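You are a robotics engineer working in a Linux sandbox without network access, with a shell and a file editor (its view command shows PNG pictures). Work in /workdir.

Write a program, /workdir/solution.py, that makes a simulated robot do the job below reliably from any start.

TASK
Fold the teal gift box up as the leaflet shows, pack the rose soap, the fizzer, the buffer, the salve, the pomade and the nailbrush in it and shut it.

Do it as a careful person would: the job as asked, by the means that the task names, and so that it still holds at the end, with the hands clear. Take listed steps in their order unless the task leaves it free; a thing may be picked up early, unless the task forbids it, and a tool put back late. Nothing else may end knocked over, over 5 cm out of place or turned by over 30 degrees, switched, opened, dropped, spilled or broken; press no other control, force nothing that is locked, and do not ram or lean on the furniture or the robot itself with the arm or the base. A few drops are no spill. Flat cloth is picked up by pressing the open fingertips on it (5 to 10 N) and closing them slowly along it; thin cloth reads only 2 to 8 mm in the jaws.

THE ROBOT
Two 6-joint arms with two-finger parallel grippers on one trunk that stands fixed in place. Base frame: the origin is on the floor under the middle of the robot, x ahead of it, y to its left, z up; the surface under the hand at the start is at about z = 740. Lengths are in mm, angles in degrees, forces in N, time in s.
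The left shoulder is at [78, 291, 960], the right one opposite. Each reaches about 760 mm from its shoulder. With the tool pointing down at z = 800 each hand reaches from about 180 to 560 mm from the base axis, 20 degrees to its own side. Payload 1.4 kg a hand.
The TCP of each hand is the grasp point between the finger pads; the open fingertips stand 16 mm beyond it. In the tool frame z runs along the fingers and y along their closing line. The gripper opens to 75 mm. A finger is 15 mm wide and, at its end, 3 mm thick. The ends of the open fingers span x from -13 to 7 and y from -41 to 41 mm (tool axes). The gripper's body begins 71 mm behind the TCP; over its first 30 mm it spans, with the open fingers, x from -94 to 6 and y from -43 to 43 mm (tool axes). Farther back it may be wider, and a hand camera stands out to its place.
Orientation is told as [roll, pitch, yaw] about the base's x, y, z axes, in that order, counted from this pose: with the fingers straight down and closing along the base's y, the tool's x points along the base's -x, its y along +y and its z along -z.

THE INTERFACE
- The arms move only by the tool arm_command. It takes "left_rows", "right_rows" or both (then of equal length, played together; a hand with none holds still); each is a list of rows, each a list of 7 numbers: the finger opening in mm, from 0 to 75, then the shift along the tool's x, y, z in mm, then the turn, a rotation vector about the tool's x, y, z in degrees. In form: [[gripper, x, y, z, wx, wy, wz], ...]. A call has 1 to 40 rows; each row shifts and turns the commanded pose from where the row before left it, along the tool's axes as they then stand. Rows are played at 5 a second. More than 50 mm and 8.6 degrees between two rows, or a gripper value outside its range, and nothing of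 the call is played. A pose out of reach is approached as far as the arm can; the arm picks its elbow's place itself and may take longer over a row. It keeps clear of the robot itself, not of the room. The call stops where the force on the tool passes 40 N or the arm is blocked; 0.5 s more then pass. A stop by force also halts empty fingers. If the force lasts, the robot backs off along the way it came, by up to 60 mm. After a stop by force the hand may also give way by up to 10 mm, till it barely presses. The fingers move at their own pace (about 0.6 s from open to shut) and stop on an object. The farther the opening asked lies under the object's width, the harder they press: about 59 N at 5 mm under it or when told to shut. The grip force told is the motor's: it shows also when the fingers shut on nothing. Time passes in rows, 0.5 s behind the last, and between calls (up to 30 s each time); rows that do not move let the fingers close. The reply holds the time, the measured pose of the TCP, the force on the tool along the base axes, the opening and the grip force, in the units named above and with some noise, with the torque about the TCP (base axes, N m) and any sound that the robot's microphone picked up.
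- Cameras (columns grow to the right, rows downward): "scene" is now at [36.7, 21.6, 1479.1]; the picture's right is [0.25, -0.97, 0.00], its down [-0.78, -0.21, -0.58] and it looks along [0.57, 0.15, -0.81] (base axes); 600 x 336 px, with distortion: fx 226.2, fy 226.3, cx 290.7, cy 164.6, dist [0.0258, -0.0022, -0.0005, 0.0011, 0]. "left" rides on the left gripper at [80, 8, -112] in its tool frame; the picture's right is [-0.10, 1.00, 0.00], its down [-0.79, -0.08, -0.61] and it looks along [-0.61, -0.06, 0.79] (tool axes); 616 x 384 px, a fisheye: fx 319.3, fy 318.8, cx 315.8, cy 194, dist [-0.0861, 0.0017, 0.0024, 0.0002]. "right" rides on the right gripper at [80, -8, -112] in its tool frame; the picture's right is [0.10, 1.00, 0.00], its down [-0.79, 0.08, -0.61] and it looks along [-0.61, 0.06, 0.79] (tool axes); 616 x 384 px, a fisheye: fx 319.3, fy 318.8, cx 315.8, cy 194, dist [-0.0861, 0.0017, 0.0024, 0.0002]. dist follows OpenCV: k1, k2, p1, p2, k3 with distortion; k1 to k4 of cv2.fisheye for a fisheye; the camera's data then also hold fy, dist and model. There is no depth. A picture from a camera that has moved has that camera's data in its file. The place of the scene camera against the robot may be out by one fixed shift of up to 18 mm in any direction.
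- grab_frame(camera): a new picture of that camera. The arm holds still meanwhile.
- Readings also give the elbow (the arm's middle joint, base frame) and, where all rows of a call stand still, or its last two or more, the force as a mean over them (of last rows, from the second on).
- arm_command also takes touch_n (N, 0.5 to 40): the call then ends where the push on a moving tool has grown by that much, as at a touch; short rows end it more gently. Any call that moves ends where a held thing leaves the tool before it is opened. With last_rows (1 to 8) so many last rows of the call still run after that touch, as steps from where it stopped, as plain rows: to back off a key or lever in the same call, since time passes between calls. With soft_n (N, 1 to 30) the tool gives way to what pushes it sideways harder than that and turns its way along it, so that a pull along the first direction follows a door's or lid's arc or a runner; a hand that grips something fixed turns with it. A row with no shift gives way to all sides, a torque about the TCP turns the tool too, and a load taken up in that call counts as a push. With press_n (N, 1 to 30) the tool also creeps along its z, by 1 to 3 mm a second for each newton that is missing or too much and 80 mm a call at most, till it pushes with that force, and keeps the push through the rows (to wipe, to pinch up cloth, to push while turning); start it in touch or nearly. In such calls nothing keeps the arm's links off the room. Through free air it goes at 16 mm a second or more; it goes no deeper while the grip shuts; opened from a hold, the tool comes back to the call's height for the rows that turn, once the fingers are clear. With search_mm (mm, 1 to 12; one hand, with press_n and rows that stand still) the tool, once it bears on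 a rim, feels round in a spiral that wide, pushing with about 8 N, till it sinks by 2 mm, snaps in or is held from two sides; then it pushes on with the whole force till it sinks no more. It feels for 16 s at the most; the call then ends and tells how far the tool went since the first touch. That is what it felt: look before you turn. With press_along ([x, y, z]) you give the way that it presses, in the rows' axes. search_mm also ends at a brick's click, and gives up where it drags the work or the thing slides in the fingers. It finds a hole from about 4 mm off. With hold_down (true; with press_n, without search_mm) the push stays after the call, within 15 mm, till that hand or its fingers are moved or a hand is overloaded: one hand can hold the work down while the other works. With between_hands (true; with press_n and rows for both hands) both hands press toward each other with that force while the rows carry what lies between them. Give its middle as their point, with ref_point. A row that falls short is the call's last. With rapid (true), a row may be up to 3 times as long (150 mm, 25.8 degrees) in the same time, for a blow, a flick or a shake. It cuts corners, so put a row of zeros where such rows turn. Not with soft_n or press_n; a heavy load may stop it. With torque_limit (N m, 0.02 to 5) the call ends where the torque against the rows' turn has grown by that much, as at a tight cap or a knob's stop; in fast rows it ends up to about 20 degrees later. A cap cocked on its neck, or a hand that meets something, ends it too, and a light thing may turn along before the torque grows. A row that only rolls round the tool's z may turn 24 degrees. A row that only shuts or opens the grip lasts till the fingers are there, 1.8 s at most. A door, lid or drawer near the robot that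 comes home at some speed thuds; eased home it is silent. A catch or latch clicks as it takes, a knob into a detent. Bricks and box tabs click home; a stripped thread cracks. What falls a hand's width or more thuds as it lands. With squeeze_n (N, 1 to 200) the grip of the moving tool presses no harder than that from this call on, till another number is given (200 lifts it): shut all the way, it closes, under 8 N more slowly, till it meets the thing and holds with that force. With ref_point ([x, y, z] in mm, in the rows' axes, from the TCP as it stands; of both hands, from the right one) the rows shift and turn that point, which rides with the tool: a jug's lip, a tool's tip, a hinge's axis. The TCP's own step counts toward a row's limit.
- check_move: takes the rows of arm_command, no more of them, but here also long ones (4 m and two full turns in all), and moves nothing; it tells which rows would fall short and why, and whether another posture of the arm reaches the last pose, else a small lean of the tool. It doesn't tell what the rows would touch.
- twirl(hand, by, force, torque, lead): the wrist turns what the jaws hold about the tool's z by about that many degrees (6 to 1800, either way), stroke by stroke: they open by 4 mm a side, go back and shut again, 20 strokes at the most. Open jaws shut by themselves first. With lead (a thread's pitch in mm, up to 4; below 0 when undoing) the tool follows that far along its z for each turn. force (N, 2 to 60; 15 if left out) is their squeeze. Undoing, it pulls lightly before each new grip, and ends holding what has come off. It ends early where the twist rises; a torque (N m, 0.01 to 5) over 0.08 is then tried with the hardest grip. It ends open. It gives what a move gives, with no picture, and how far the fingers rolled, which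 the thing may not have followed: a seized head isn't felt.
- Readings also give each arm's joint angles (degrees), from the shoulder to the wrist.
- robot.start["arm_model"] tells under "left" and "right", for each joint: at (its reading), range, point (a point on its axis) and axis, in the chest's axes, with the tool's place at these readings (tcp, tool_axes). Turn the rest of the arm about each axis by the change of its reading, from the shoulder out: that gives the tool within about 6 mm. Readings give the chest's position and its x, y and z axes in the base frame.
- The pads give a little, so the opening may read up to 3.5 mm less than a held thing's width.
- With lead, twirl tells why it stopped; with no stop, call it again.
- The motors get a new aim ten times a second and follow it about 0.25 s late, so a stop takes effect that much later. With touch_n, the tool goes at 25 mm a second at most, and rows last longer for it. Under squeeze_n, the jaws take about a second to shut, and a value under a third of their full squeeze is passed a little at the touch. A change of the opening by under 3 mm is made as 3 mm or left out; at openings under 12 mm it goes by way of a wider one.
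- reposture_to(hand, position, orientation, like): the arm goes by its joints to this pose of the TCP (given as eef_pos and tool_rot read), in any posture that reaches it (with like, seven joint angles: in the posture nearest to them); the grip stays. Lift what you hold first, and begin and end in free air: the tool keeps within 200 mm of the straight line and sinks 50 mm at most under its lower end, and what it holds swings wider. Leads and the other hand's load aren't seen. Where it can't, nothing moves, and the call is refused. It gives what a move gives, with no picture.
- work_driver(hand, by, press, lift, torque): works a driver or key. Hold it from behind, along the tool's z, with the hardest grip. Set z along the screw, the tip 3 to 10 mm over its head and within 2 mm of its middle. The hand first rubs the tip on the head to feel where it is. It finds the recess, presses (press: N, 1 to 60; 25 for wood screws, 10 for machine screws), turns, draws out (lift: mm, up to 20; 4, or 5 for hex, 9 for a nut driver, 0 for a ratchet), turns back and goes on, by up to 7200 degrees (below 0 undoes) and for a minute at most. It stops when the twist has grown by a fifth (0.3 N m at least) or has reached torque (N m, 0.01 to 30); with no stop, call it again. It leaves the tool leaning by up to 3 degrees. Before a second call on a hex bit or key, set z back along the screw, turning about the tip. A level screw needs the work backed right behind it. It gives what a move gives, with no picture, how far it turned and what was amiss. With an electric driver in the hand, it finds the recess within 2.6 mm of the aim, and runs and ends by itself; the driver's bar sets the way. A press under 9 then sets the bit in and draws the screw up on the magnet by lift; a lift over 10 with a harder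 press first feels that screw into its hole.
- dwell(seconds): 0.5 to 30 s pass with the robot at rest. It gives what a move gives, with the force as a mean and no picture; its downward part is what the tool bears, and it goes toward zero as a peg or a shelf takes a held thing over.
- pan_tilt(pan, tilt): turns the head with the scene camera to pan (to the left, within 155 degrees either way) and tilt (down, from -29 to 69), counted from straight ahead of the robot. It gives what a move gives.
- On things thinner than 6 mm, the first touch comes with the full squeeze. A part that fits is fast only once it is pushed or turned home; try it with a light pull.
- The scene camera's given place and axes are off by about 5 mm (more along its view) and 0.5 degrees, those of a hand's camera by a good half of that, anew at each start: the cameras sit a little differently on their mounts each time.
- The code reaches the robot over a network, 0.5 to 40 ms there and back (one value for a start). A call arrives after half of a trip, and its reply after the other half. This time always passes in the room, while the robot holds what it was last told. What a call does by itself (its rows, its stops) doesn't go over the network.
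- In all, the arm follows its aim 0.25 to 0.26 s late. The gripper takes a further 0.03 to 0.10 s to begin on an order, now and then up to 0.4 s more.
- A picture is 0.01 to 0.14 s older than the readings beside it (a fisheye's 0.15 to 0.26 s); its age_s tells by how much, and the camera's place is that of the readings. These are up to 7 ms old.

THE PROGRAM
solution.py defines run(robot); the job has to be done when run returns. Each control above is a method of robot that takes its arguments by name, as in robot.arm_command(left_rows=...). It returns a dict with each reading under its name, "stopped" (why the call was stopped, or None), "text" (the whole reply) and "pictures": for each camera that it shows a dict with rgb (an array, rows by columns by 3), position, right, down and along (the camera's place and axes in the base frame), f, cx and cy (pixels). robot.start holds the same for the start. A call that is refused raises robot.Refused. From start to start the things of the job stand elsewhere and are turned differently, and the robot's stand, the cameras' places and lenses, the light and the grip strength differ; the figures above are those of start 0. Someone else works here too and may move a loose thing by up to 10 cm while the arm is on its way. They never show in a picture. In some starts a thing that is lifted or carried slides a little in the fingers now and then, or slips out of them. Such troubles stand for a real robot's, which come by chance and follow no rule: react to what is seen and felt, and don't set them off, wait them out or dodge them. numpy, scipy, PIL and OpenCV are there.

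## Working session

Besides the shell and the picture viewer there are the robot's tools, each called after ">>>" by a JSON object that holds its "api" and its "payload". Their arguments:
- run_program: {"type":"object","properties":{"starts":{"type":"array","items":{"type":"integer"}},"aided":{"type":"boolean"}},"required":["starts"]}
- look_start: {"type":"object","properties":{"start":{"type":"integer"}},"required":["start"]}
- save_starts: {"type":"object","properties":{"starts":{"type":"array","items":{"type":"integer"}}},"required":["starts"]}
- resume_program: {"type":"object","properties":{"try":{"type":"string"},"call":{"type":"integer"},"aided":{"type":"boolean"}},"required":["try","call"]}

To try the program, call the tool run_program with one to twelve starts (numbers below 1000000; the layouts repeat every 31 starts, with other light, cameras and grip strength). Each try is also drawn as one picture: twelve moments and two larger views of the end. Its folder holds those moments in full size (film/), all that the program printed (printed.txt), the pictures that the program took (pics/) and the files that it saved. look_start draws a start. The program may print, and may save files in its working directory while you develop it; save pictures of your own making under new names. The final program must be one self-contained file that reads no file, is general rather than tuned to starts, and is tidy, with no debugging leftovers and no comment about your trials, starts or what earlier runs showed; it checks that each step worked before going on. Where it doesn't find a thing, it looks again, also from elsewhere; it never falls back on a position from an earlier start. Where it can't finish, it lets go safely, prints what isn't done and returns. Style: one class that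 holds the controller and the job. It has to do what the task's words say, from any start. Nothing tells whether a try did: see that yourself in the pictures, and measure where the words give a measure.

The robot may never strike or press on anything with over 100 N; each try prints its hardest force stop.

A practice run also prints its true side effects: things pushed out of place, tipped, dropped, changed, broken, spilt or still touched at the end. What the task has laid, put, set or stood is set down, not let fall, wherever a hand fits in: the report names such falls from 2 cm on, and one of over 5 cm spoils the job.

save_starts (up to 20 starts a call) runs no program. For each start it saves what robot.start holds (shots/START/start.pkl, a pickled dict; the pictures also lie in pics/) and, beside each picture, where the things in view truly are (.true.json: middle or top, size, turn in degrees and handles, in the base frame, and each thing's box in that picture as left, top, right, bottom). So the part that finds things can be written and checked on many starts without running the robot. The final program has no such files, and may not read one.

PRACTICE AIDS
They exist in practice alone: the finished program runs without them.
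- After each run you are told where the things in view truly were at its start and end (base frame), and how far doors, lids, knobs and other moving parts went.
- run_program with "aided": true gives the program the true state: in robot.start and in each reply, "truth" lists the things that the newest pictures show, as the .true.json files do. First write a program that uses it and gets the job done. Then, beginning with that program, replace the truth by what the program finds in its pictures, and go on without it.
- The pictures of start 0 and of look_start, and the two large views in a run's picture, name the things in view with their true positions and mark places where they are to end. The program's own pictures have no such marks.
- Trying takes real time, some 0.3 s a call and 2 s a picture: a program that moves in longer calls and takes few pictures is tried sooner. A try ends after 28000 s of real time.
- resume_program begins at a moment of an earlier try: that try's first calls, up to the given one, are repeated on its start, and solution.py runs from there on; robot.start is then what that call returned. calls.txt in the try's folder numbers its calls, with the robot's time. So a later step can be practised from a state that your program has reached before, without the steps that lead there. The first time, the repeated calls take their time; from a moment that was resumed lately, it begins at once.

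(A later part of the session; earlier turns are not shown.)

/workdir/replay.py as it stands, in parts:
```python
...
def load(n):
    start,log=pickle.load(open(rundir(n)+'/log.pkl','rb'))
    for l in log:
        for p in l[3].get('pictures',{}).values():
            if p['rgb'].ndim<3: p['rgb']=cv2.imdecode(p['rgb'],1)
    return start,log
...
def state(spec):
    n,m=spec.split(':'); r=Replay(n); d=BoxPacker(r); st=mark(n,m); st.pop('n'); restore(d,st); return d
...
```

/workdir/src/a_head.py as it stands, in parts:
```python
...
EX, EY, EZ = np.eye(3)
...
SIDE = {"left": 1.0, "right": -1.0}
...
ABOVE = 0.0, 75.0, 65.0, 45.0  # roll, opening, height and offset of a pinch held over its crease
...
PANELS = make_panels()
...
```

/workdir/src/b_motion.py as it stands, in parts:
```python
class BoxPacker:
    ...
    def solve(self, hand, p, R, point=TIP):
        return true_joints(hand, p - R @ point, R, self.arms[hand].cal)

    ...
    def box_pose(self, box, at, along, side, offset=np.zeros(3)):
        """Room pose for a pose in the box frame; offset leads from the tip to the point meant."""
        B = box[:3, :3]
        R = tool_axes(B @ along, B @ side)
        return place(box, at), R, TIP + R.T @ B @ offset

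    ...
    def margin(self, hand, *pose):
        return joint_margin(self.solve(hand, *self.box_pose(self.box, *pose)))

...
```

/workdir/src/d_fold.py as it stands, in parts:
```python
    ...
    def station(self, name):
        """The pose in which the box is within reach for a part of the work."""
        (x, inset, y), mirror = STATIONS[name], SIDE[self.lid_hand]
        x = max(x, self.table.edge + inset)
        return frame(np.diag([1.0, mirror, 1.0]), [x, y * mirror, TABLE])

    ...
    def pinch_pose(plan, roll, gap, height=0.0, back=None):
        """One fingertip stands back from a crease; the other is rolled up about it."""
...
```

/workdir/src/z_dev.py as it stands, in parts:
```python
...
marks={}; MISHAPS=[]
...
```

```bash
cd /workdir && cat src/c_sight.py && cat replay.py && cat build.py
```

```text
    # ------------------------------------------------------------------- sight

    def snap(self, camera):
        """Take a picture and give it the camera's calibrated place."""
        self.wait()
        picture = self.heed(self.robot.grab_frame(camera=camera))["pictures"][camera]
        rgb = np.asarray(picture["rgb"], np.float32)
        r, g, b = cv2.split(cv2.GaussianBlur(rgb, (0, 0), 0.7))
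        u, _, v = np.linalg.svd(np.column_stack([picture[k] for k in ("right", "down", "along")]))
        view = SimpleNamespace(
            camera=camera,
            rgb=rgb,
            teal=np.clip((np.minimum(g, b) - r - 0.3 * abs(g - b)) / (g + b + 10) / 0.22, 0, 1),
            focal=np.array([picture["f"], picture.get("fy", picture["f"])]),
            centre=np.array([picture["cx"], picture["cy"]]),
            distortion=np.array(picture.get("dist", [0.0] * 5), float),
            fisheye=picture.get("model") == "fisheye",
            mount=frame(u @ v, picture["position"]),
            arms=np.vstack([self.spheres(hand) for hand in SIDE]),
        )
        if camera in SIDE:
            view.joints = self.joints(camera)
            p, R = forward_kinematics(camera, view.joints)[:2]
            view.mount = np.linalg.inv(frame(R, p)) @ view.mount
        T = self.camera_frame(view)
        view.axes, view.eye = T[:3, :3], T[:3, 3]
        return view

    def camera_frame(self, view, cal=None):
        if view.camera == "scene":
            return self.head @ view.mount
        cal = self.arms[view.camera].cal if cal is None else cal
        p, R, _ = true_pose(view.camera, view.joints, cal)
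        return frame(R, p) @ view.mount @ frame(turn(cal[15:18]), cal[18:21])

    @staticmethod
    def laid_flat(box):
        """The nearest pose in which the box's floor lies on the table."""
        x = unit(box[:3, 0] * [1, 1, 0])
        y = np.cross(EZ, x) * np.sign(np.linalg.det(box))
        return frame(np.column_stack([x, y, EZ]), [*box[:2, 3], TABLE])

    def box_guesses(self, view, yaws, shapes):
        """Poses and shapes in which the box covers the largest teal patch, the best first."""
        count, labels, stats, _ = cv2.connectedComponentsWithStats(np.uint8(view.teal > 0.5))
        pixels = np.argwhere(np.ones(labels.shape)[::4, ::4]) * 4
        rays = sight_lines(view, pixels[:, ::-1])
        spots = at_height(view, rays, TABLE)
        near = (abs(spots[:, :2] - [420, 0]) < [330, 520]).all(1) & unhidden(view, rays)
        rays, spots, labels = rays[near], spots[near], labels[tuple(pixels[near].T)]
        if not labels.any():
            return []
        patch = labels == np.bincount(labels)[1:].argmax() + 1
        guesses = []
        for yaw, angles in product(yaws, shapes):
            box = frame(turn(yaw * EZ) @ self.box[:3, :3], spots[patch].mean(0))
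            for _ in range(3):
                covered = np.isfinite(cast(view.eye, rays, panel_frames(box, angles))).any(0)
                if covered.any():
                    box[:3, 3] += spots[patch].mean(0) - spots[covered].mean(0)
            guesses.append(((covered != patch).sum(), box, angles))
        return [guess[1:] for guess in sorted(guesses, key=lambda guess: guess[0])]

    @staticmethod
    def scan_creases(view, fit, pivot, spread, names):
        """Improve a fit by trying every angle for some of the creases.

        Folding a side wall right over bends its ears backward, so these are tried with it.
        """
        steep = [name for name in names if fit.angles[name] > 70]
        most = {name: 0 for name in EARS if PANELS[name].parent in steep}
        most.update({name: 92 if name in ("back wall", "lid") else 120 for name in names})
        for name in sorted(most, key=CREASES.index):
            support = {}
            for angle in np.arange(-32.0 * (name in EARS), most[name] + 1, 4.0):
                frames = panel_frames(fit.box, {**fit.angles, name: angle})
                points, away, _, clear = outline(view, frames)
                found = find_edges(view, points, away, clear, 4)[1] if clear.any() else clear
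                support[angle] = (found - 0.4) @ clear
            for angle in sorted(support, key=support.get)[-2:]:
                angles = {**fit.angles, name: angle}
                other = fit_box(view, fit.box, angles, pivot, spread, (6, 4, 3))
                if other.support > fit.support + 0.04 * abs(other.angles[name] - fit.angles[name]):
                    fit = other
        return fit

    def find_box(self, yaws=range(-40, 41, 10), changed=()):
        """With both arms out of the way, find the box in the scene camera's picture."""
        self.park(*SIDE)
        shapes = [self.angles]
        if "back wall" in changed:
            changed = [name for name in changed if name != "flap"]  # it is edge on from here
            for back, lid in product((0, 32, 52, 70, 88), (0, 25, 50, 70, 90)):
                shapes.append({**self.angles, "back wall": back, "lid": lid})
        doubt = 1.0 if np.allclose(self.head, np.eye(4)) else 0.01
        loose = 0.1 + 10.0 * np.isin(CREASES, changed)
        spread = np.r_[20, 20, doubt * np.array([12, 0.5, 0.5]), 8, loose]
        for pan, tilt in ((0, 62), (15, 52), (-15, 52)):
            self.heed(self.robot.pan_tilt(pan=pan, tilt=tilt))
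            view = self.snap("scene")
            guesses = (self.box, self.angles), *self.box_guesses(view, yaws, shapes)[:5]
            fits = [
                fit_box(view, box, angles, box[:3, 3], spread, (10, 6, 4, 2, 2))
                for box, angles in guesses
            ]
            fit = max(fits, key=lambda fit: fit.support)
            fit = self.scan_creases(view, fit, fit.box[:3, 3], spread, changed)
            if fit.quality > 0.7:
                self.box, self.angles = self.laid_flat(fit.box), {**fit.angles, **self.locked}
                self.head = self.box @ np.linalg.inv(fit.box) @ self.head
                return
        raise RuntimeError("the box cannot be found")

    def refit(self, view, tip, changed):
        """Fit the box to a close view, in which some creases may be far from their last angles."""
        loose = [0.3 + 0.03 * abs(self.angles[n]) * (n not in self.locked) for n in CREASES]
        loose += 15.0 * np.isin(CREASES, list(changed))
        loose += 6.0 * np.array([n in EARS and PANELS[n].parent in changed for n in CREASES])
        spread = np.r_[8, 8, 2.5, 0.4, 0.4, 3, loose]
        fit = fit_box(view, self.box, self.angles, tip, spread, (30, 16, 8, 4, 3))
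        return self.scan_creases(view, fit, tip, spread, changed)

    def look(self, hand, *changed):
        """Measure the box from a hand's camera; changed are creases that were just worked."""
        self.worked.update(changed)
        self.feel_command(hand)
        view, tip = self.snap(hand), self.pose(hand)[0]
        fit = self.refit(view, tip, changed)
        if fit.quality < 0.8 and self.worked != set(changed):
            wider = self.refit(view, tip, self.worked)
            fit = wider if wider.quality > 0.85 else fit
        if fit.quality < 0.6:
            raise RuntimeError("the box is not where it was")
        self.arms[hand].box, self.box = fit.box, self.laid_flat(fit.box)
        self.angles = {**fit.angles, **self.locked}

    def viewpoints(self, hand, count):
        """Well spread postures from which a hand's camera sees much of the flat blank."""
        random = np.random.default_rng(1)
        postures = []
        for _ in range(1500):
            heading = turn(EZ * (random.uniform(-115, 115) - 30 * SIDE[hand]))
            R = turn([*random.uniform(-32, 32, 2), 0]) @ heading @ tool_axes(-EZ, -EX)
            target = place(self.box, [random.uniform(-70, 70), random.uniform(-110, 250), 0])
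            eye = target - R @ [-0.4, 0.0, 0.92] * random.uniform(190, 300)
            tip = eye - R @ [80.0, 0.0, -128.0]
            q = self.solve(hand, tip, R)
            if tip[2] > TABLE + 55 and tip[1] * SIDE[hand] > -120 and joint_margin(q) > 5:
                x = self.spheres(hand, q)[:-12, 0]
                if x.max() < 530 and x.min() > 150 and self.headroom(hand, q, 55.0, EDGES.points) > 0:
                    postures.append((eye[2], q))
        postures = np.array([q for _, q in sorted(postures, key=lambda entry: -entry[0])])
        chosen = list(postures[:1])
        while len(chosen) < min(count, len(postures)):
            apart = np.linalg.norm((postures[:, None] - chosen) * [1, 1, 1, 1, 1.5, 0.7], axis=2)
            chosen.append(postures[apart.min(1).argmax()])
        return chosen[:1] + sorted(chosen[1:], key=lambda q: q[5] * -np.sign(chosen[0][5]))

    def calibrate_arm(self, hand):
        """Learn the arm's and its camera's errors from pictures of the flat blank."""
        arm = self.arms[hand]
        spread = np.r_[25, 25, 15, 4, 4, 4, [0.1] * len(CREASES)]
        sightings = []

        def misfit(cal):
            errors = [(cal - CAL_MEAN) / CAL_SPREAD]
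            for view, tip, box, weight in sightings:
                moved = frame(view.axes, view.eye) @ np.linalg.inv(self.camera_frame(view, cal))
                D = moved @ self.box @ np.linalg.inv(box)
                errors.append(weight @ np.r_[place(D, tip) - tip, turn_vector(D[:3, :3])])
            return np.concatenate(errors)

        for q in self.viewpoints(hand, 12):
            self.add_swing(hand, q, opening=0.0)
            self.play()
            view, tip = self.snap(hand), self.pose(hand)[0]
            fit = fit_box(view, self.box, self.angles, tip, spread, (50, 40, 25, 12, 6, 3, 3))
            if fit.quality > 0.65:
                seen = np.linalg.inv(fit.information[:6, :6] + np.diag(spread[:6] ** -2))
                doubt = seen + np.diag([0.4] * 3 + [0.08] * 3) ** 2
                sightings.append((view, tip, fit.box, np.linalg.cholesky(np.linalg.inv(doubt)).T))
                arm.cal = least_squares(misfit, arm.cal, loss="soft_l1", f_scale=2, max_nfev=8).x
        self.park(hand)
        return len(sightings) >= 8 and np.median(abs(misfit(arm.cal))) < 1.8

    def calibrate(self):
        """Find the flat blank and calibrate both arms on it."""
        self.find_box(range(0, 360, 10))
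        self.box[:3, 0] *= np.sign(self.box[0, 0])
        self.lid_hand = "left" if self.box[1, 1] > 0 else "right"
        self.front_hand = OTHER[self.lid_hand]
        for hand in SIDE:
            for _ in range(3):
                before = self.box
                calibrated = self.calibrate_arm(hand)
                self.find_box()
                if calibrated and abs((self.box - before) * [200, 200, 0, 1]).max() < 2.5:
                    break
            else:
                raise RuntimeError(f"the {hand} arm cannot be calibrated")

"""offline helpers on the real source: load(run) -> (start, log); Replay robot gives logged replies in order"""
import glob,pickle,sys
exec(''.join(open(f).read() for f in sorted(glob.glob('/workdir/src/[a-z]*.py'))))
STATE=None;STEPS=None;RETRY=False
def rundir(n): return sorted(glob.glob(f"/workdir/runs/{n}*"))[0]
def load(n):
    start,log=pickle.load(open(rundir(n)+'/log.pkl','rb'))
    for l in log:
        for p in l[3].get('pictures',{}).values():
            if p['rgb'].ndim<3: p['rgb']=cv2.imdecode(p['rgb'],1)
    return start,log
def mark(n,m): return pickle.loads(pickle.load(open(rundir(n)+'/marks.pkl','rb'))[m])
class Replay:
    mock=True
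    class Refused(Exception): pass
    def __init__(s,n,at=0):
        s.start,s.log=load(n); s.i=0; s.seek(at)
    def seek(s,at): s.i=next((i for i,l in enumerate(s.log) if l[0]>at),0)
    def __getattr__(s,k):
        def f(**a):
            j=next(i for i in range(s.i,len(s.log)) if s.log[i][1]=='grab_frame')
            if k=='grab_frame': s.i=j+1; return s.log[j][3]
            return s.log[j-1][3]
        return f
def view_at(d,r,call):
    r.seek(call-1); cam=r.log[r.i][2]['camera']; d.robot=r; return d.snap(cam)
def draw(view,box,angles,reach=3,sc=1.5):
    im=cv2.resize(np.uint8(view.rgb[...,::-1]),None,fx=sc,fy=sc,interpolation=cv2.INTER_CUBIC)
    P,A,O,F=outline(view,panel_frames(box,angles))
    if len(P):
        px,found=find_edges(view,P,A,F,reach)
        for a,b,f,fr in zip(project(view,P),px,found,F):
            cv2.circle(im,tuple(np.int32(np.round((a+.5)*sc-.5))),1,((0,255,0) if fr else (255,255,0)) if f and np.linalg.norm(a-b)<1.5 else ((0,0,255) if fr else (255,0,255)),-1)
    return im[::-1,::-1].copy() if view.camera!='scene' else im
def tile(ims,cols,out='/workdir/v/a.png'):
    H=max(i.shape[0] for i in ims);W=max(i.shape[1] for i in ims); o=np.zeros((-(-len(ims)//cols)*H,cols*W,3),np.uint8)
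    for k,i in enumerate(ims): o[k//cols*H:k//cols*H+i.shape[0],k%cols*W:k%cols*W+i.shape[1]]=i
    cv2.imwrite(out,o)
def state(spec):
    n,m=spec.split(':'); r=Replay(n); d=BoxPacker(r); st=mark(n,m); st.pop('n'); restore(d,st); return d
def gap_between(a,b): return (np.linalg.norm(a[:,None,:3]-b[:,:3],axis=2)-a[:,3:]-b[:,3]).min()
_sc=BoxPacker.scan_creases
def _scan(s,*a):
    s.fit=_sc(*a); return s.fit
BoxPacker.scan_creases=_scan
"""build.py [run:mark:steps,comma ...] [extra.py]  -> dev solution.py"""
import sys,glob,pickle,os
src=''.join(open(f).read() for f in sorted(glob.glob('src/[a-x]*.py')))+open('src/z_dev.py').read()
S=[];extra=''
for a in sys.argv[1:]:
    if a.endswith('.py'): extra=open(a).read(); continue
    d,m,steps=a.split(':'); d=sorted(glob.glob(f'runs/{d}*'))[0]; st=pickle.load(open(d+'/marks.pkl','rb'))[m]; print('resume',os.path.basename(d),'call',pickle.loads(st)['n'])
    S.append((st,steps.split(',')))
src+=f"\nRETRY={os.environ.get('RETRY','1')!='0'}\nSTEPS={S[0][1] if S else None}\n{extra}\nSTATE={S[0][0] if S else None!r}\nSTATES={S if len(S)>1 else []!r}\n"
open('solution.py','w').write(src)
```

```bash
cd /workdir && ls runs | tail -14; ls runs/089_start42; tail -40 runs/089_start42/trace.txt | cut -c1-260; echo; tail -30 runs/089_start90/trace.txt | cut -c1-260
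```

```text
088_start5
088_start9
089_start32
089_start34
089_start36
089_start37
089_start40
089_start42
089_start45
089_start46
089_start50
089_start52
089_start53
089_start90
calls.txt
film
film.png
log.pkl
marks.pkl
pics
printed.txt
solution.py
trace.txt
 . 250 release l at -152 509 278 e -0 -2 -2 F -0 -0 3 g0/0 f40 
 F371,-45/1 F371,-45/1Could not far_wall: the far wall is out of reach

 MISHAP 257 the far wall is out of reach [('fold_side_wall', 1310), ('fold', 1286), ('plan_pinch', 1221)]
 . 258 release r at -183 -489 259 e -2 1 0 F 0 -0 -0 g0/0 f0 
 . 259 release r at -187 -486 290 e -1 -1 2 F 0 0 -1 g0/0 f0 
 . 260 release l at -149 512 251 e 1 -1 -1 F -0 -0 1 g0/0 f41 
 . 261 release l at -152 509 280 e 0 -2 -2 F -0 -0 2 g0/0 f40 
 F371,-45/1 F371,-45/1Could not far_wall: the far wall is out of reach

 MISHAP 268 the far wall is out of reach [('fold_side_wall', 1310), ('fold', 1286), ('plan_pinch', 1221)]
 . 269 release r at -181 -490 255 e -1 -1 -0 F 0 0 0 g0/0 f0 
 . 270 release r at -185 -485 286 e -1 -0 2 F -0 0 2 g0/0 f0 
 . 271 release l at -150 512 248 e -0 -1 -1 F -0 -0 1 g0/0 f41 
 . 272 release l at -152 509 277 e -0 -3 -2 F -0 -0 3 g0/0 f41 
 F371,-45/1 F371,-45/1Could not far_wall: the far wall is out of reach

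 MISHAP 279 the far wall is out of reach [('fold_side_wall', 1310), ('fold', 1286), ('plan_pinch', 1221)]
 . 280 release r at -182 -490 259 e -1 -1 -0 F 0 0 -0 g0/0 f0 
 . 281 release r at -187 -485 291 e -1 -0 3 F -0 -0 1 g0/0 f0 
 . 282 release l at -149 512 254 e 0 -1 -0 F -0 -0 0 g0/0 f41 
 . 283 release l at -152 509 282 e -1 -2 -2 F -0 -0 2 g0/0 f40 
 F371,-44/1 F371,-44/1Could not far_wall: the far wall is out of reach

 MISHAP 290 the far wall is out of reach [('fold_side_wall', 1310), ('fold', 1286), ('plan_pinch', 1221)]
 . 291 release r at -182 -489 258 e -2 1 0 F 0 -0 -1 g0/0 f0 
 . 292 release r at -185 -487 287 e -1 -1 0 F -0 0 0 g0/0 f0 
 . 293 release l at -150 511 251 e -0 -1 -1 F -0 -0 1 g0/0 f41 
 . 294 release l at -152 509 279 e -0 -2 -2 F -0 -0 3 g0/0 f41 
 F371,-44/1 F371,-44/1Could not far_wall: the far wall is out of reach

 MISHAP 301 the far wall is out of reach [('fold_side_wall', 1310), ('fold', 1286), ('plan_pinch', 1221)]
 . 302 release r at -180 -489 259 e -1 0 -0 F 0 -0 -0 g0/0 f0 
 . 303 release r at -185 -485 290 e -1 -1 2 F 0 0 0 g0/0 f0 
 . 304 release l at -150 512 253 e 0 -1 -0 F -0 -0 0 g0/0 f40 
 . 305 release l at -153 509 281 e -0 -2 -2 F -0 -0 3 g0/0 f40 

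FAILED 306 AssertionError('gave up') []
mishaps [(95, 'inspect: the pomade is not where '), (213, 'plan_pinch: the far wall is out of r'), (224, 'plan_pinch: the far wall is out of r'), (235, 'plan_pinch: the far wall is out of r'), (246, 'plan_pinch: the far wall is out of r'), (257, 'plan_pinch: t
last {'box': array([380., -52.,   0.,   0.])}

 MISHAP 300 the far wall is out of reach [('fold_side_wall', 1310), ('fold', 1286), ('plan_pinch', 1221)]
 . 301 release r at -151 524 255 e 0 -0 -0 F -0 0 0 g0/0 f0 
 . 302 release r at -155 522 283 e 0 -0 -2 F -0 -0 1 g0/0 f0 
 . 303 release l at -79 -475 252 e -0 -0 0 F 0 0 -0 g0/0 f0 
 . 304 release l at -83 -472 281 e -1 0 -1 F -0 0 2 g0/0 f0 
 F375,38/3 F375,38/3Could not far_wall: the far wall is out of reach

 MISHAP 311 the far wall is out of reach [('fold_side_wall', 1310), ('fold', 1286), ('plan_pinch', 1221)]
 . 312 release r at -152 524 255 e -0 -0 0 F 0 0 -0 g0/0 f0 
 . 313 release r at -154 522 283 e 0 1 -2 F -0 -0 1 g0/0 f0 
 . 314 release l at -79 -476 255 e 0 0 0 F -0 0 0 g0/0 f0 
 . 315 release l at -84 -473 284 e -1 0 0 F -0 0 1 g0/0 f0 
 F375,38/3 F375,38/3Could not far_wall: the far wall is out of reach

 MISHAP 322 the far wall is out of reach [('fold_side_wall', 1310), ('fold', 1286), ('plan_pinch', 1221)]
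 . 323 release l at -80 -476 254 e -0 -1 0 F 0 0 -0 g0/0 f0 
 . 324 release l at -84 -474 284 e -1 -0 0 F -0 0 1 g0/0 f0 
 . 325 release r at -151 524 253 e 0 0 -0 F -0 -0 0 g0/0 f0 
 . 326 release r at -155 522 282 e -0 1 -1 F -0 -0 1 g0/0 f0 
 F375,38/3 F375,38/3Could not far_wall: the far wall is out of reach

 MISHAP 333 the far wall is out of reach [('fold_side_wall', 1310), ('fold', 1286), ('plan_pinch', 1221)]
 . 334 release r at -151 524 255 e 0 0 0 F 0 -0 -0 g0/0 f0 
 . 335 release r at -155 521 283 e -0 0 -2 F -0 -0 1 g0/0 f0 
 . 336 release l at -79 -476 255 e -0 -0 0 F -0 0 -0 g0/0 f0 
 . 337 release l at -83 -473 282 e -1 0 -2 F -0 0 4 g0/0 f0 

FAILED 338 AssertionError('gave up') []
mishaps [(245, 'plan_pinch: the far wall is out of r'), (256, 'plan_pinch: the far wall is out of r'), (267, 'plan_pinch: the far wall is out of r'), (278, 'plan_pinch: the far wall is out of r'), (289, 'plan_pinch: the far wall is out of r'), (300, 'plan_pinc
last {'box': array([ 378.,   34., -177.,    0.])}
```

```bash
cd /workdir && cat src/z_dev.py | head -130; cat mock.py
```

```text
import pickle, os, sys, time, traceback
np.set_printoptions(precision=1, suppress=True, linewidth=200)
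TRUE = {'left side':'near wall','right side':'far wall','wall top':'rim','lid flap':'flap','left lid wing':'near wing','right lid wing':'far wing'}
QUIET=False
class Spy:
    def __init__(s, r, n): s.r=r; s.start=r.start; s.Refused=r.Refused; s.n=n; s.log=[]; s.seen={}; s.new={}; s.things={}
    def __getattr__(s, k):
        def f(**a):
            o=getattr(s.r,k)(**a); s.n+=1; s.log.append((s.n,k,a,{**o,'pictures':{c:{**p,'rgb':cv2.imencode('.jpg',np.uint8(p['rgb']),[1,97,cv2.IMWRITE_JPEG_SAMPLING_FACTOR,cv2.IMWRITE_JPEG_SAMPLING_FACTOR_444])[1]} for c,p in o['pictures'].items()} if k=='grab_frame' else {}}))
            ex=[l for l in o['text'].split('\n') if not l.startswith(('time','left_','right_','chest','head','left joints','right joints'))]
            if k=='arm_command' and 'left the tool' in o['text']: print('L',end='')
            elif k in('arm_command','dwell') and [l for l in ex if not l.startswith('stops so far')]: print('  !!',s.n,' | '.join(ex)[:260])
            for t in o.get('truth',[]):
                n=t['name'][14:]; n=TRUE.get(n,n).replace('left','near').replace('right','far')
                if 'now' in t and abs(s.seen.get(n,0)-t['now'])>1.4: s.seen[n]=t['now']; s.new[n]='%.0f'%t['now']
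                if 'teal' not in t['name'] and 'centre' in t: s.things[t['name']]=t
                if t['name']=='teal gift box':
                    b=np.array([*t['centre'][:2],t['yaw'],t['tilt']])
                    if abs(b-s.seen.get('box',0)).max()>1.5: s.seen['box']=b; s.new['box']='%g,%g,y%g,t%g'%tuple(b)
            return o
        return f
    def news(s):
        o=' '.join(f'{k}={v}' for k,v in s.new.items()); s.new={}; return o
class Dev(BoxPacker):
    def play(s, **o):
        hs=[h for h,a in s.arms.items() if a.queue]
        try: super().play(**o)
        finally:
            f=sys._getframe(1)
            while f.f_code.co_name in('move','reach','hover','lift','settle'): f=f.f_back
            for h in hs:
                a=s.arms[h]
                if not QUIET and a.box is not None and f.f_code.co_name not in('park','feel_command','calibrate_arm','slide_blank'):
                    B=a.box[:3,:3].T; r=lambda v:' '.join('%.0f'%x for x in v)
                    if 'roll' in f.f_locals and f.f_code.co_name in('bend_over','pry'):
                        e=B@(s.pose(h,a.point)[0]-s.pose(h,a.point,a.goal)[0]); print('[%.0f g%.0f f%.0f e%s %s]'%(f.f_locals['roll'],s.opening(h),s.reading[h+'_finger_force'],r(e),' '.join(v for k,v in s.robot.new.items() if k!='box')),end=''); s.robot.new={k:v for k,v in s.robot.new.items() if k=='box'}; continue
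                    if f.f_code.co_name in('pinch','pry','bend_over','fold'): continue
                    print(' .',s.robot.n,f.f_code.co_name+('%.0f'%f.f_locals['now'] if 'now' in f.f_locals else ''),h[0],'at',r(s.in_box(h)),'e',r(B@(s.pose(h,a.point)[0]-s.pose(h,a.point,a.goal)[0])),'F',r(B@s.force(h)),'g%.0f/%.0f f%.0f'%(s.opening(h),a.opening,s.reading[h+'_finger_force']),s.robot.news())
    def scan_creases(s,*a):
        s.fit=BoxPacker.scan_creases(*a); return s.fit
    def let_go(s):
        s.mishap(sys.exc_info()[1]); super().let_go()
    def look(s,h,*c):
        s.fit=None; keep(s,str(s.robot.n))
        try: return super().look(h,*c)
        finally:
            f=s.fit
            if f and not QUIET: print(' look',s.robot.n,h[0],'q%.2f'%f.quality,*['%s~%.0f'%(n,f.angles[n])+'(%.0f)'%s.robot.seen.get(n,0) for n in c],s.robot.news())
            elif f and QUIET==1.5 and (c or f.quality<.8): print('',*['%.0f(%.0f)'%(f.angles[n],s.robot.seen.get(n,0)) for n in c],end='' if f.quality>.8 else '@%dq%.2f'%(s.robot.n,f.quality))
    def find_box(s,*a,**k):
        keep(s,str(s.robot.n))
        try: super().find_box(*a,**k); s.off=s.box[:2,3]-s.robot.seen.get('box',s.box[:2,3])[:2]
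        finally: print(' F%.0f,%.0f/%.0f'%(*s.box[:2,3],np.degrees(np.arctan2(s.box[1,0],s.box[0,0])))+('' if s.fit.quality>.85 else '@%dq%.2f'%(s.robot.n,s.fit.quality)),end='')
    def miss(s,i):
        t=s.robot.things.get(i.name)
        if not t: return '%s@%.0f,%.0f/%.0f'%(i.name[:3],*i.spot,i.yaw)
        m=90 if i.length==i.width else 180
        return '%s%+.0f%+.0f'%(i.name[:3],*(i.spot-t['centre'][:2]-s.off))+('' if i.round else '/%.0f'%((i.yaw-t['yaw']+m/2)%m-m/2))+(' TILT%d'%t['tilt'] if t['tilt']>5 else '')
    off=0
    def mishap(s,e): print('\n MISHAP',s.robot.n,str(e)[:90],[(f.name,f.lineno) for f in traceback.extract_tb(e.__traceback__)[1:] if f.name not in('play','reach','move')][-4:]); MISHAPS.append((s.robot.n,[f.name for f in traceback.extract_tb(e.__traceback__) if f.name not in('play','reach','move','look','grip')][-1]+': '+re.sub(r'stopped in row.*limit','force',str(e))[:24]))
    def find_items(s):
        super().find_items()
        if not QUIET or not hasattr(s,'told'): s.told=1; print(' items',s.robot.n,'edge%.0f'%s.table.edge,*[s.miss(i) for i in s.items if not i.packed])
    def inspect(s,h,i):
        keep(s,str(s.robot.n))
        try: super().inspect(h,i)
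        finally:
            if QUIET is not True: print(' [%d %s %.2f'%(s.robot.n,h[0],LAST[0]),s.miss(i),end=']')
    def touch_down(s,h,*a):
        z=super().touch_down(h,*a)
        if QUIET is not True: print(' z%+.0f'%z,end='')
        return z
    def take(s,h,i,p):
        try: super().take(h,i,p)
        finally:
            if QUIET is not True: print(' p%.0f g%.0f/%d f%.0f'%(np.degrees(np.arcsin(-p.take.R[2,0])),s.opening(h),p.span,s.reading[h+'_finger_force']),end='')
    def give(s,*a):
        try: super().give(*a)
        finally:
            if QUIET is not True: print()
    def rake(s,h,i): print(' RAKE',i.name,i.spot); super().rake(h,i)
    def calibrate_arm(s,h):
        ok=super().calibrate_arm(h); s.misfit=LSQ[0]; print(' cal',ok,(len(s.misfit)-21)//6,'%.1f'%np.mean(s.misfit**2),s.arms[h].cal[[3,6]],end=''); return ok
marks={}; MISHAPS=[]
LAST=[0]; fit_item0=fit_item
def fit_item(*a):
    r=fit_item0(*a); LAST[0]=r[0]; return r
LSQ=[np.zeros(21)]; lsq0=least_squares
def least_squares(*a,**k):
    r=lsq0(*a,**k); LSQ[0]=r.fun; return r
NAMES='calibrate clear_table far_wall near_wall ears inner front lid_edges back_wall pack shut'.split()
def keep(d,name): marks[name]=pickle.dumps({**{k:v for k,v in d.__dict__.items() if k not in('robot','fit','misfit')},'n':d.robot.n})
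def restore(d,st):
    for h,a in st.pop('arms',{}).items(): d.arms[h].__dict__.update(a.__dict__)
    d.__dict__.update(st)
def run(robot):
    import contextlib
    if 'mock' in vars(type(robot)) or SHOW: return run0(robot)
    with open('trace.txt','w') as f, contextlib.redirect_stdout(f): run0(robot)
    print(*END,'; '.join('%d %s'%m for m in MISHAPS[:8]))
END=[]; SHOW=False; STATES=[]
def run0(robot):
    global STATE,STEPS
    if STATES: STATE,STEPS=min(STATES,key=lambda e:abs(pickle.loads(e[0])['reading']['time']-robot.start['time'])+abs(np.subtract(pickle.loads(e[0])['reading']['left_eef_pos'],robot.start['left_eef_pos'])).sum())
    st=pickle.loads(STATE) if STATE else {'n':0}
    spy=Spy(robot,st.pop('n')); d=Dev(spy); restore(d,st)
    try:
        S=dict(zip(NAMES,[f for _,f in d.steps()])); names=STEPS or list(S)
        if names[-1].endswith('+'): names=names[:-1]+list(S)[list(S).index(names[-1][:-1]):]
        for name in names:
            print('\n==',name,spy.n,end='')
            keep(d,name)
            r=(d.attempt(name,S[name]) if RETRY else S[name]()) if name in S else getattr(d,name)() if hasattr(d,name) else globals()[name](d)
            assert r is not False,'gave up'
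        keep(d,'end'); print('== end',spy.n); END.append('DONE')
    except Exception as e:
        END.append('FAILED in %s %d %r'%(name,spy.n,e)); print('\nFAILED',spy.n,repr(e),[(f.name,f.lineno) for f in traceback.extract_tb(e.__traceback__)[1:]])
    print('mishaps',MISHAPS)
    print('last',{k:(round(v) if k!='box' else v) for k,v in spy.seen.items()})
    if 'mock' not in vars(type(robot)): pickle.dump(marks,open('marks.pkl','wb')); pickle.dump((robot.start,spy.log),open('log.pkl','wb'))
"""kinematic dry run of solution.py; vision is stubbed"""
import sys,io,contextlib,pickle,numpy as np
g={}; exec(compile(open(__import__('os').environ.get('SOL','solution.py')).read(),'solution.py','exec'),g); globals().update({k:v for k,v in g.items() if not k.startswith('__')})
import lib
ST=int(sys.argv[1]) if len(sys.argv)>1 else 31
JOINT_STIFFNESS[:]=1e9; JOINT_FRICTION[:]=1e-6
R0=np.diag([-1.,1,-1]); D=[]; msgs=[]
class Mock:
    mock=True
    class Refused(Exception): pass
    def __init__(s):
        s.start=pickle.loads(STATE)['reading'] if STATE else lib.start(ST); s.L={**s.start,'text':'time','truth':[],'stopped':None}
        s.T={h:(np.array(s.L[h+'_eef_pos']),lib.rpy(*s.L[h+'_tool_rot'])) for h in SIDE}; s.n=0
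    def arm_command(s,left_rows=None,right_rows=None,**k):
        rows={h:r for h,r in (('left',left_rows),('right',right_rows)) if r}; w={}; d=D[0]; s.n+=1
        for i in range(len(left_rows or right_rows)):
            for h,r in rows.items():
                r=r[i]; assert np.linalg.norm(r[1:4])<50 and np.linalg.norm(r[4:])<8.6,r
                p,R=s.T[h]; p=p+R@r[1:4]; R=R@turn(r[4:]); s.T[h]=p,R; q=inverse_kinematics(h,p,R)
                s.L.update({h+'_eef_pos':list(p),h+'_tool_rot':list(lib.to_rpy(R)),h+'_joint angles':list(np.insert(q,2,0)),h+'_opening':r[0]})
                if joint_margin(q)<3: w[h+' q']=q.round()
            B={h:arm_spheres(h,inverse_kinematics(h,*s.T[h]),d.arms[h].cal,s.L[h+'_opening']) for h in SIDE}
            a,b=B['left'],B['right']; m=(np.linalg.norm(a[:,None,:3]-b[:,:3],axis=2)-a[:,3:]-b[:,3]).min()
            if m<20: w['hands']=round(min(w.get('hands',99),m))
            for h in rows:
                C=B[h]; z=(C[56:,2]-C[56:,3]).min()-740
                if z<22: w[h+' table']=round(min(z,w.get(h+' table',99)))
                C=C[:-6]; z=(np.hypot(np.maximum(C[:,0]-160-d.arms[h].cal[6],0),np.maximum(C[:,2]-893,0))-C[:,3]).min()
                if z<15: w[h+' deck']=round(min(z,w.get(h+' deck',99)))
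                fr=panel_frames(d.box,d.angles); T=np.array(list(fr.values()))[EDGES.owners]; Pp=np.einsum('nij,nj->ni',T[:,:3,:3],EDGES.points)+T[:,:3,3]
                Cc=B[h][16:]; dd=np.linalg.norm(Cc[:,None,:3]-Pp,axis=2)-Cc[:,3:]; z=dd.min()
                if z<2 and z<w.get(h+' box',(99,))[0]: i_,j_=np.unravel_index(dd.argmin(),dd.shape); w[h+' box']=(round(z),int(i_+16),list(PANELS)[EDGES.owners[j_]])
                z=(C[:,0]+C[:,3]).max()
                if z>620 and abs(C[0,1])<150: w[h+' xmax']=round(max(z,w.get(h+' xmax',0)))
            s.L['time']+=.2
        if w:
            f=sys._getframe(); ln=[]
            while f:
                if f.f_code.co_filename=='solution.py' and f.f_code.co_name not in('f','play','run','move','reach'): ln.append(f'{f.f_code.co_name}:{f.f_lineno}'+(' '+f.f_locals['name'] if 'name' in f.f_locals else ''))
                f=f.f_back
            ln=[x for x in ln if not x.startswith(('touch','go_ab','hover','grip'))]; key=(tuple(w),ln[0].split(':')[0])
            if key!=getattr(s,'key',0) and not (key[1] in('pry','pinch','bend_over','take_tray','leave_tray','tuck_back_ears','raise_front_wall','bring_lid_over') and all(k.endswith(('box',' q')) for k in w)): msgs.append(f'c{s.n} {w} {ln[:2]}'.replace('array','').replace("'",''))
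            s.key=key
        return dict(s.L)
    def dwell(s,**k):
        n=sys._getframe(3).f_code.co_name
        return {**s.L,**({D[0].front_hand+'_opening':9} if n=='roll_in' else {'text':'time click'})}
    pan_tilt=dwell
def init(s,r):
    BoxPacker.__init__(s,r); D.append(s)
def add_row(s,h):
    if not hasattr(s,'synced'):
        s.synced=1
        for k,a in s.arms.items(): m.T[k]=a.command=forward_kinematics(k,a.goal)[:2]
    BoxPacker.add_row(s,h)
def look(s,h,*c):
    s.arms[h].box=s.box; f=sys._getframe(1)
    if f.f_code.co_name=='fold' and 'reached' in f.f_locals: s.angles[c[0]]=.66*(f.f_locals['plan'].goal-14)
    if f.f_code.co_name=='tuck_back_ears': s.angles[c[0]]+=9
def find_box(s,yaws=(),changed=()):
    s.park(*SIDE)
    if len(yaws)>20: o,y=lib.boxpose(lib.truth(ST)); s.box=frame(turn(y*EZ),o)
def cal(s,h):
    for q in s.viewpoints(h,12): s.add_swing(h,q); s.play()
    s.park(h); return True
EDGE=[235,285,280,270,215,224,337,275,205,342,285,239,285,200,270,330,290,280,335,295,234,215,285,207,270,287,250,229,340,207,207]
def find_items(s):
    s.park(*SIDE)
    if s.table is None:
        T={**lib.truth(ST%31+31 if ST%31<9 else ST),**lib.truth(ST)}; T.setdefault('pomade',{'centre':[750,245],'yaw':0}); e=EDGE[ST%31]; y=lib.boxpose(T)[0][1]
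        room=MAP[::4,::4].reshape(-1,2)
        s.table=SimpleNamespace(edge=e,room=room[(room[:,0]>e+43)&(abs(room[:,1]-y)<590)],stand=np.array([[e+400,y+k] for k in range(-150,100,5) if all(abs(T[i.name]['centre'][1]-y-k)>90 or T[i.name]['centre'][0]<e+350 for i in s.items)]+[[900,0]],float))
        for i in s.items: i.spot,i.yaw=np.array(T[i.name]['centre'][:2],float),T[i.name]['yaw']
def fetch(s,h,i,spot,yaw=None):
    p=BoxPacker.fetch(s,h,i,spot,yaw)
    if p: print('#',i.name[:3],h[0],i.spot.astype(int),'>',spot.astype(int),'p%.0f'%np.degrees(np.arcsin(-p.take.R[2,0])),'X' if p.span>i.width else '','r%.0f/%.0f'%(p.take.room,p.give.room),end='')
    return p
def rake(s,h,i): print('# RAKE',i.name[:3],end=''); BoxPacker.rake(s,h,i)
Dev.find_items=find_items; Dev.inspect=Dev.check_hold=lambda *a:None; Dev.fetch=fetch; Dev.rake=rake
Dev.in_box=lambda s,h:BoxPacker.in_box(s,h)*(sys._getframe(1).f_code.co_name!='roll_in')
Dev.snap=lambda s,c:None; Dev.__init__=init; Dev.look=look; Dev.find_box=find_box; Dev.calibrate_arm=cal; Dev.add_row=add_row
m=Mock(); out=io.StringIO()
with contextlib.redirect_stdout(out): run(m)
print('\n'.join([l for l in out.getvalue().split('\n') if 'FAIL' in l or '#' in l]+msgs[:int(os.environ.get('N',12))])); print('calls',m.n,'time',round(m.L['time']),'warnings',len(msgs))
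```

```bash
cd /workdir && cat > rch.py <<'E'
from replay import *
np.set_printoptions(precision=1,suppress=True,linewidth=200)
for n in ['089_start42','089_start90','089_start36','089_start37','089_start40','089_start46']:
    d=state(n+':far_wall')
    print(n,'edge',d.table.edge,d.front_hand,d.arms[d.front_hand].cal[:11], 'station',d.station('far wall')[:2,3])
    hand=d.front_hand
    d.box=d.station('far wall')
    panel=PANELS['far wall']; tangent=np.cross(EZ,panel.outward)
    for shift in (-36,36):
      for side in (tangent,-tangent):
        plan=SimpleNamespace(panel=panel,angle=0,side=side,twist=0,roll=58,spot=panel.crease+shift*tangent,back=5.0,goal=58)
        poses=[ABOVE,(-6,70,8),(10,70,15),(58,70)]
        print('  ',shift,side,[round(d.margin(hand,*d.pinch_pose(plan,*p)),1) for p in poses], d.solve(hand,*d.box_pose(d.box,*d.pinch_pose(plan,-6,70,8))))
E
python3 rch.py
```

```text
089_start42 edge 215.0 right [  0.2   0.2  -0.1  -4.2  -0.7  -5.8 -23.5   9.9   0.2  -0.2  -1.1] station [375. -40.]
   -36 [0. 1. 0.] [np.float64(0.5), np.float64(3.0), np.float64(0.9), np.float64(4.4)] [ 19.3  72.3  40.7  77.1  88.1 115. ]
   -36 [-0. -1. -0.] [np.float64(13.8), -99.0, np.float64(32.6), np.float64(32.2)] None
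   36 [0. 1. 0.] [np.float64(-7.3), -99.0, np.float64(-6.8), np.float64(-2.3)] None
   36 [-0. -1. -0.] [-99.0, -99.0, -99.0, np.float64(48.2)] None
089_start90 edge 327.5 left [-0.2 -0.3  0.6 -0.8 -0.9  0.9 -2.2  5.5  1.6  0.1 -1. ] station [382.5  40. ]
   -36 [0. 1. 0.] [np.float64(4.7), np.float64(7.5), np.float64(5.2), np.float64(8.8)] [ 21.7  69.4  46.4  70.1  88.1 110.5]
   -36 [-0. -1. -0.] [np.float64(18.7), -99.0, np.float64(37.0), np.float64(33.5)] None
   36 [0. 1. 0.] [np.float64(-3.0), -99.0, np.float64(-2.4), np.float64(2.0)] None
   36 [-0. -1. -0.] [-99.0, -99.0, np.float64(-3.3), np.float64(46.1)] None
089_start36 edge 232.5 left [ 0.1  0.8  0.1 -1.  -0.1  0.8 -0.8  4.3  0.5  0.  -1.6] station [375.  40.]
   -36 [0. 1. 0.] [np.float64(4.4), np.float64(7.2), np.float64(4.8), np.float64(8.0)] [ 21.7  66.1  53.1  67.3  87.1 110.8]
   -36 [-0. -1. -0.] [np.float64(20.7), -99.0, np.float64(38.7), np.float64(31.0)] None
   36 [0. 1. 0.] [np.float64(-3.5), np.float64(-1.3), np.float64(-3.0), np.float64(0.9)] [ 29.   84.   16.7  85.4  86.2 118.1]
   36 [-0. -1. -0.] [-99.0, -99.0, np.float64(14.9), np.float64(46.6)] None
089_start37 edge 322.5 right [-0.1 -1.3  1.2 -0.7  0.2 -1.7 -5.3  2.6 -2.1  0.1 -0.7] station [377.5 -40. ]
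   -36 [0. 1. 0.] [np.float64(3.0), np.float64(5.6), np.float64(3.5), np.float64(7.3)] [ 20.9  67.9  49.4  69.   87.5 112.4]
   -36 [-0. -1. -0.] [np.float64(19.8), -99.0, np.float64(38.1), np.float64(31.5)] None
   36 [0. 1. 0.] [np.float64(-4.9), -99.0, np.float64(-4.3), np.float64(0.5)] None
   36 [-0. -1. -0.] [-99.0, -99.0, np.float64(12.5), np.float64(47.3)] None
089_start40 edge 325.0 right [ 0.  -0.3  0.5 -1.4  1.1  1.2 -9.6  7.   0.5 -0.1 -1. ] station [380. -40.]
   -36 [0. 1. 0.] [np.float64(6.8), np.float64(9.3), np.float64(7.2), np.float64(10.7)] [ 20.   69.6  46.4  71.   86.3 108.7]
   -36 [-0. -1. -0.] [np.float64(18.7), -99.0, np.float64(37.0), np.float64(31.6)] None
   36 [0. 1. 0.] [np.float64(-1.1), -99.0, np.float64(-0.5), np.float64(3.9)] None
   36 [-0. -1. -0.] [-99.0, -99.0, np.float64(9.5), np.float64(47.8)] None
089_start46 edge 335.0 right [ 0.1 -0.6  0.5  0.4 -1.3  1.4  8.6  6.5 -3.2 -0.2 -0.8] station [390. -40.]
   -36 [0. 1. 0.] [np.float64(6.5), np.float64(9.1), np.float64(6.9), np.float64(10.4)] [ 20.3  66.6  51.7  67.1  88.7 108.9]
   -36 [-0. -1. -0.] [np.float64(21.7), -99.0, np.float64(39.9), np.float64(29.9)] None
   36 [0. 1. 0.] [np.float64(-1.5), np.float64(-3.0), np.float64(-0.9), np.float64(3.5)] [ 27.6  84.7  15.   85.2  87.9 116.2]
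   36 [-0. -1. -0.] [-99.0, -99.0, np.float64(17.4), np.float64(46.0)] None
```

```bash
cd /workdir && cat > cals.py <<'E'
from replay import *
import os
np.set_printoptions(precision=1,suppress=True,linewidth=200)
C={}
for dname in sorted(glob.glob('runs/0[7-9]*')+glob.glob('runs/1*')):
    if not os.path.exists(dname+'/marks.pkl'): continue
    try:
        M=pickle.load(open(dname+'/marks.pkl','rb'))
        if 'clear_table' not in M: continue
        st=pickle.loads(M['clear_table'])
    except Exception as e: continue
    C[int(dname.split('start')[1])%31]={h:st['arms'][h].cal for h in SIDE}
pickle.dump(C,open('cals.pkl','wb'))
for k in sorted(C): print('%2d'%k,C[k]['left'][:9],C[k]['right'][:9])
E
python3 cals.py
```

```text
 0 [ 0.5 -0.1  0.5 -3.4  1.3 -0.1 -7.9 -7.7  3. ] [ -0.3   0.4   0.   -3.5  -0.9   2.4 -13.8  -8.5   3.1]
 1 [-0.4 -0.4  1.  -1.4  0.1 -0.4 -4.9  0.2  1.6] [ 0.7  0.3  0.7  1.5  1.6  1.5  8.1  3.7 -4.5]
 2 [ -0.4   0.7  -0.2  -4.7   0.3  -0.7 -26.8   2.7   2. ] [ 0.6  0.6  0.3  1.9  1.4 -0.6  6.   5.2 -1.4]
 3 [-0.1  0.8 -0.6  0.8 -0.  -0.7  3.1  7.4 -3.2] [-0.6 -0.9  0.3  1.  -1.3  2.1  3.   8.4 -4.6]
 5 [ 0.1  0.8  0.1 -1.  -0.1  0.8 -0.8  4.3  0.5] [-0.1 -0.2  0.2 -2.3 -0.1  0.6 -6.8  3.6  0.3]
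 6 [ 0.   0.3  0.3  1.5  0.2 -1.6  3.6 -1.5  0.7] [-0.1 -1.3  1.2 -0.7  0.2 -1.7 -5.3  2.6 -2.1]
 7 [ 0.6  0.2 -0.1  3.5  1.5  0.4  2.6  0.6 -4.1] [ -0.8  -0.8   1.   -2.6  -1.9   0.8 -16.4  -0.1   1.1]
 8 [ 0.  -0.5 -0.5  5.2  0.1 -2.9 16.4  6.1 -8.8] [-0.5  0.1  1.1 -2.3 -0.7 -1.9 -7.7 10.2  0.9]
 9 [  0.7  -0.5   1.2  -3.2   2.5   0.7 -14.8   0.8  -0.9] [ 0.  -0.3  0.5 -1.4  1.1  1.2 -9.6  7.   0.5]
11 [-0.7  0.8 -0.8  3.6  0.2  1.4  1.7  4.4 -2.1] [  0.2   0.2  -0.1  -4.2  -0.7  -5.8 -23.5   9.9   0.2]
12 [-1.  -0.2  0.2 -1.1 -2.3 -1.2 -4.6  9.   1.1] [-0.1 -0.8  0.5  1.9 -2.3  4.4  9.9  2.4 -5.1]
13 [-0.   0.6 -0.5  2.5 -0.2  2.9 12.3 11.3 -0.9] [ -0.1  -0.2  -0.1  -2.1   0.1  -2.3 -10.1  11.1   0.4]
14 [  0.2   1.5   0.5  -3.3   1.    2.6 -15.6  -3.9   4. ] [ 0.2 -0.3 -0.1  0.5  0.   2.9 -1.9 -7.5 -1.5]
15 [-1.2  0.5 -0.1  0.7 -1.9 -6.2  4.1  5.3 -1.3] [ 0.1 -0.6  0.5  0.4 -1.3  1.4  8.6  6.5 -3.2]
16 [ 0.3  0.2  0.7  0.2  0.7  1.4 12.8 -5.8 -0.4] [-0.7  1.  -0.9  3.2 -1.3 -1.1 16.  -5.7 -3.9]
18 [-0.8 -0.3  0.3  2.8 -1.3  0.  19.4 -1.8 -4.1] [ 0.9 -0.   0.7 -2.4  2.3  1.5  0.8 -1.   0.6]
19 [-0.5 -1.6  0.7 -1.3 -1.1  1.3 -1.3  5.  -4.7] [ 0.3  0.1 -0.1 -2.   1.2  0.2 -7.   7.2  1.9]
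21 [-0.4  0.6 -0.6  2.2 -1.4 -2.4  5.8 -0.2 -0.9] [-0.5 -0.7  0.3 -0.6 -1.9  1.5 -1.  -2.7  0.1]
22 [ 0.5  0.3 -0.2  1.5  0.2 -0.1  8.5  2.9 -1.5] [ 0.1 -0.   0.5 -1.3  1.6  3.1 -3.4  3.1 -1.1]
25 [-0.   0.3  0.  -0.4 -0.5 -0.3  6.5 14.6  0.5] [-0.4 -0.9  1.6  0.2 -1.5 -2.4  8.6 14.3 -3.5]
27 [ 0.   0.1 -0.3 -1.5 -0.7  2.6 -7.1 -1.7 -1.1] [-1.   0.   0.3 -0.4 -2.8  2.1 -0.7 -6.8  0.5]
28 [-0.2 -0.3  0.6 -0.8 -0.9  0.9 -2.2  5.5  1.6] [-0.2 -0.3  0.4  0.1 -0.4  0.1 -2.1  4.  -1. ]
29 [ 0.1  0.8 -0.1  0.4  1.1  1.4 14.3 -0.1 -0.5] [-0.  -1.7  0.7  4.2 -0.2 -0.2 32.5  1.3 -6.8]
```

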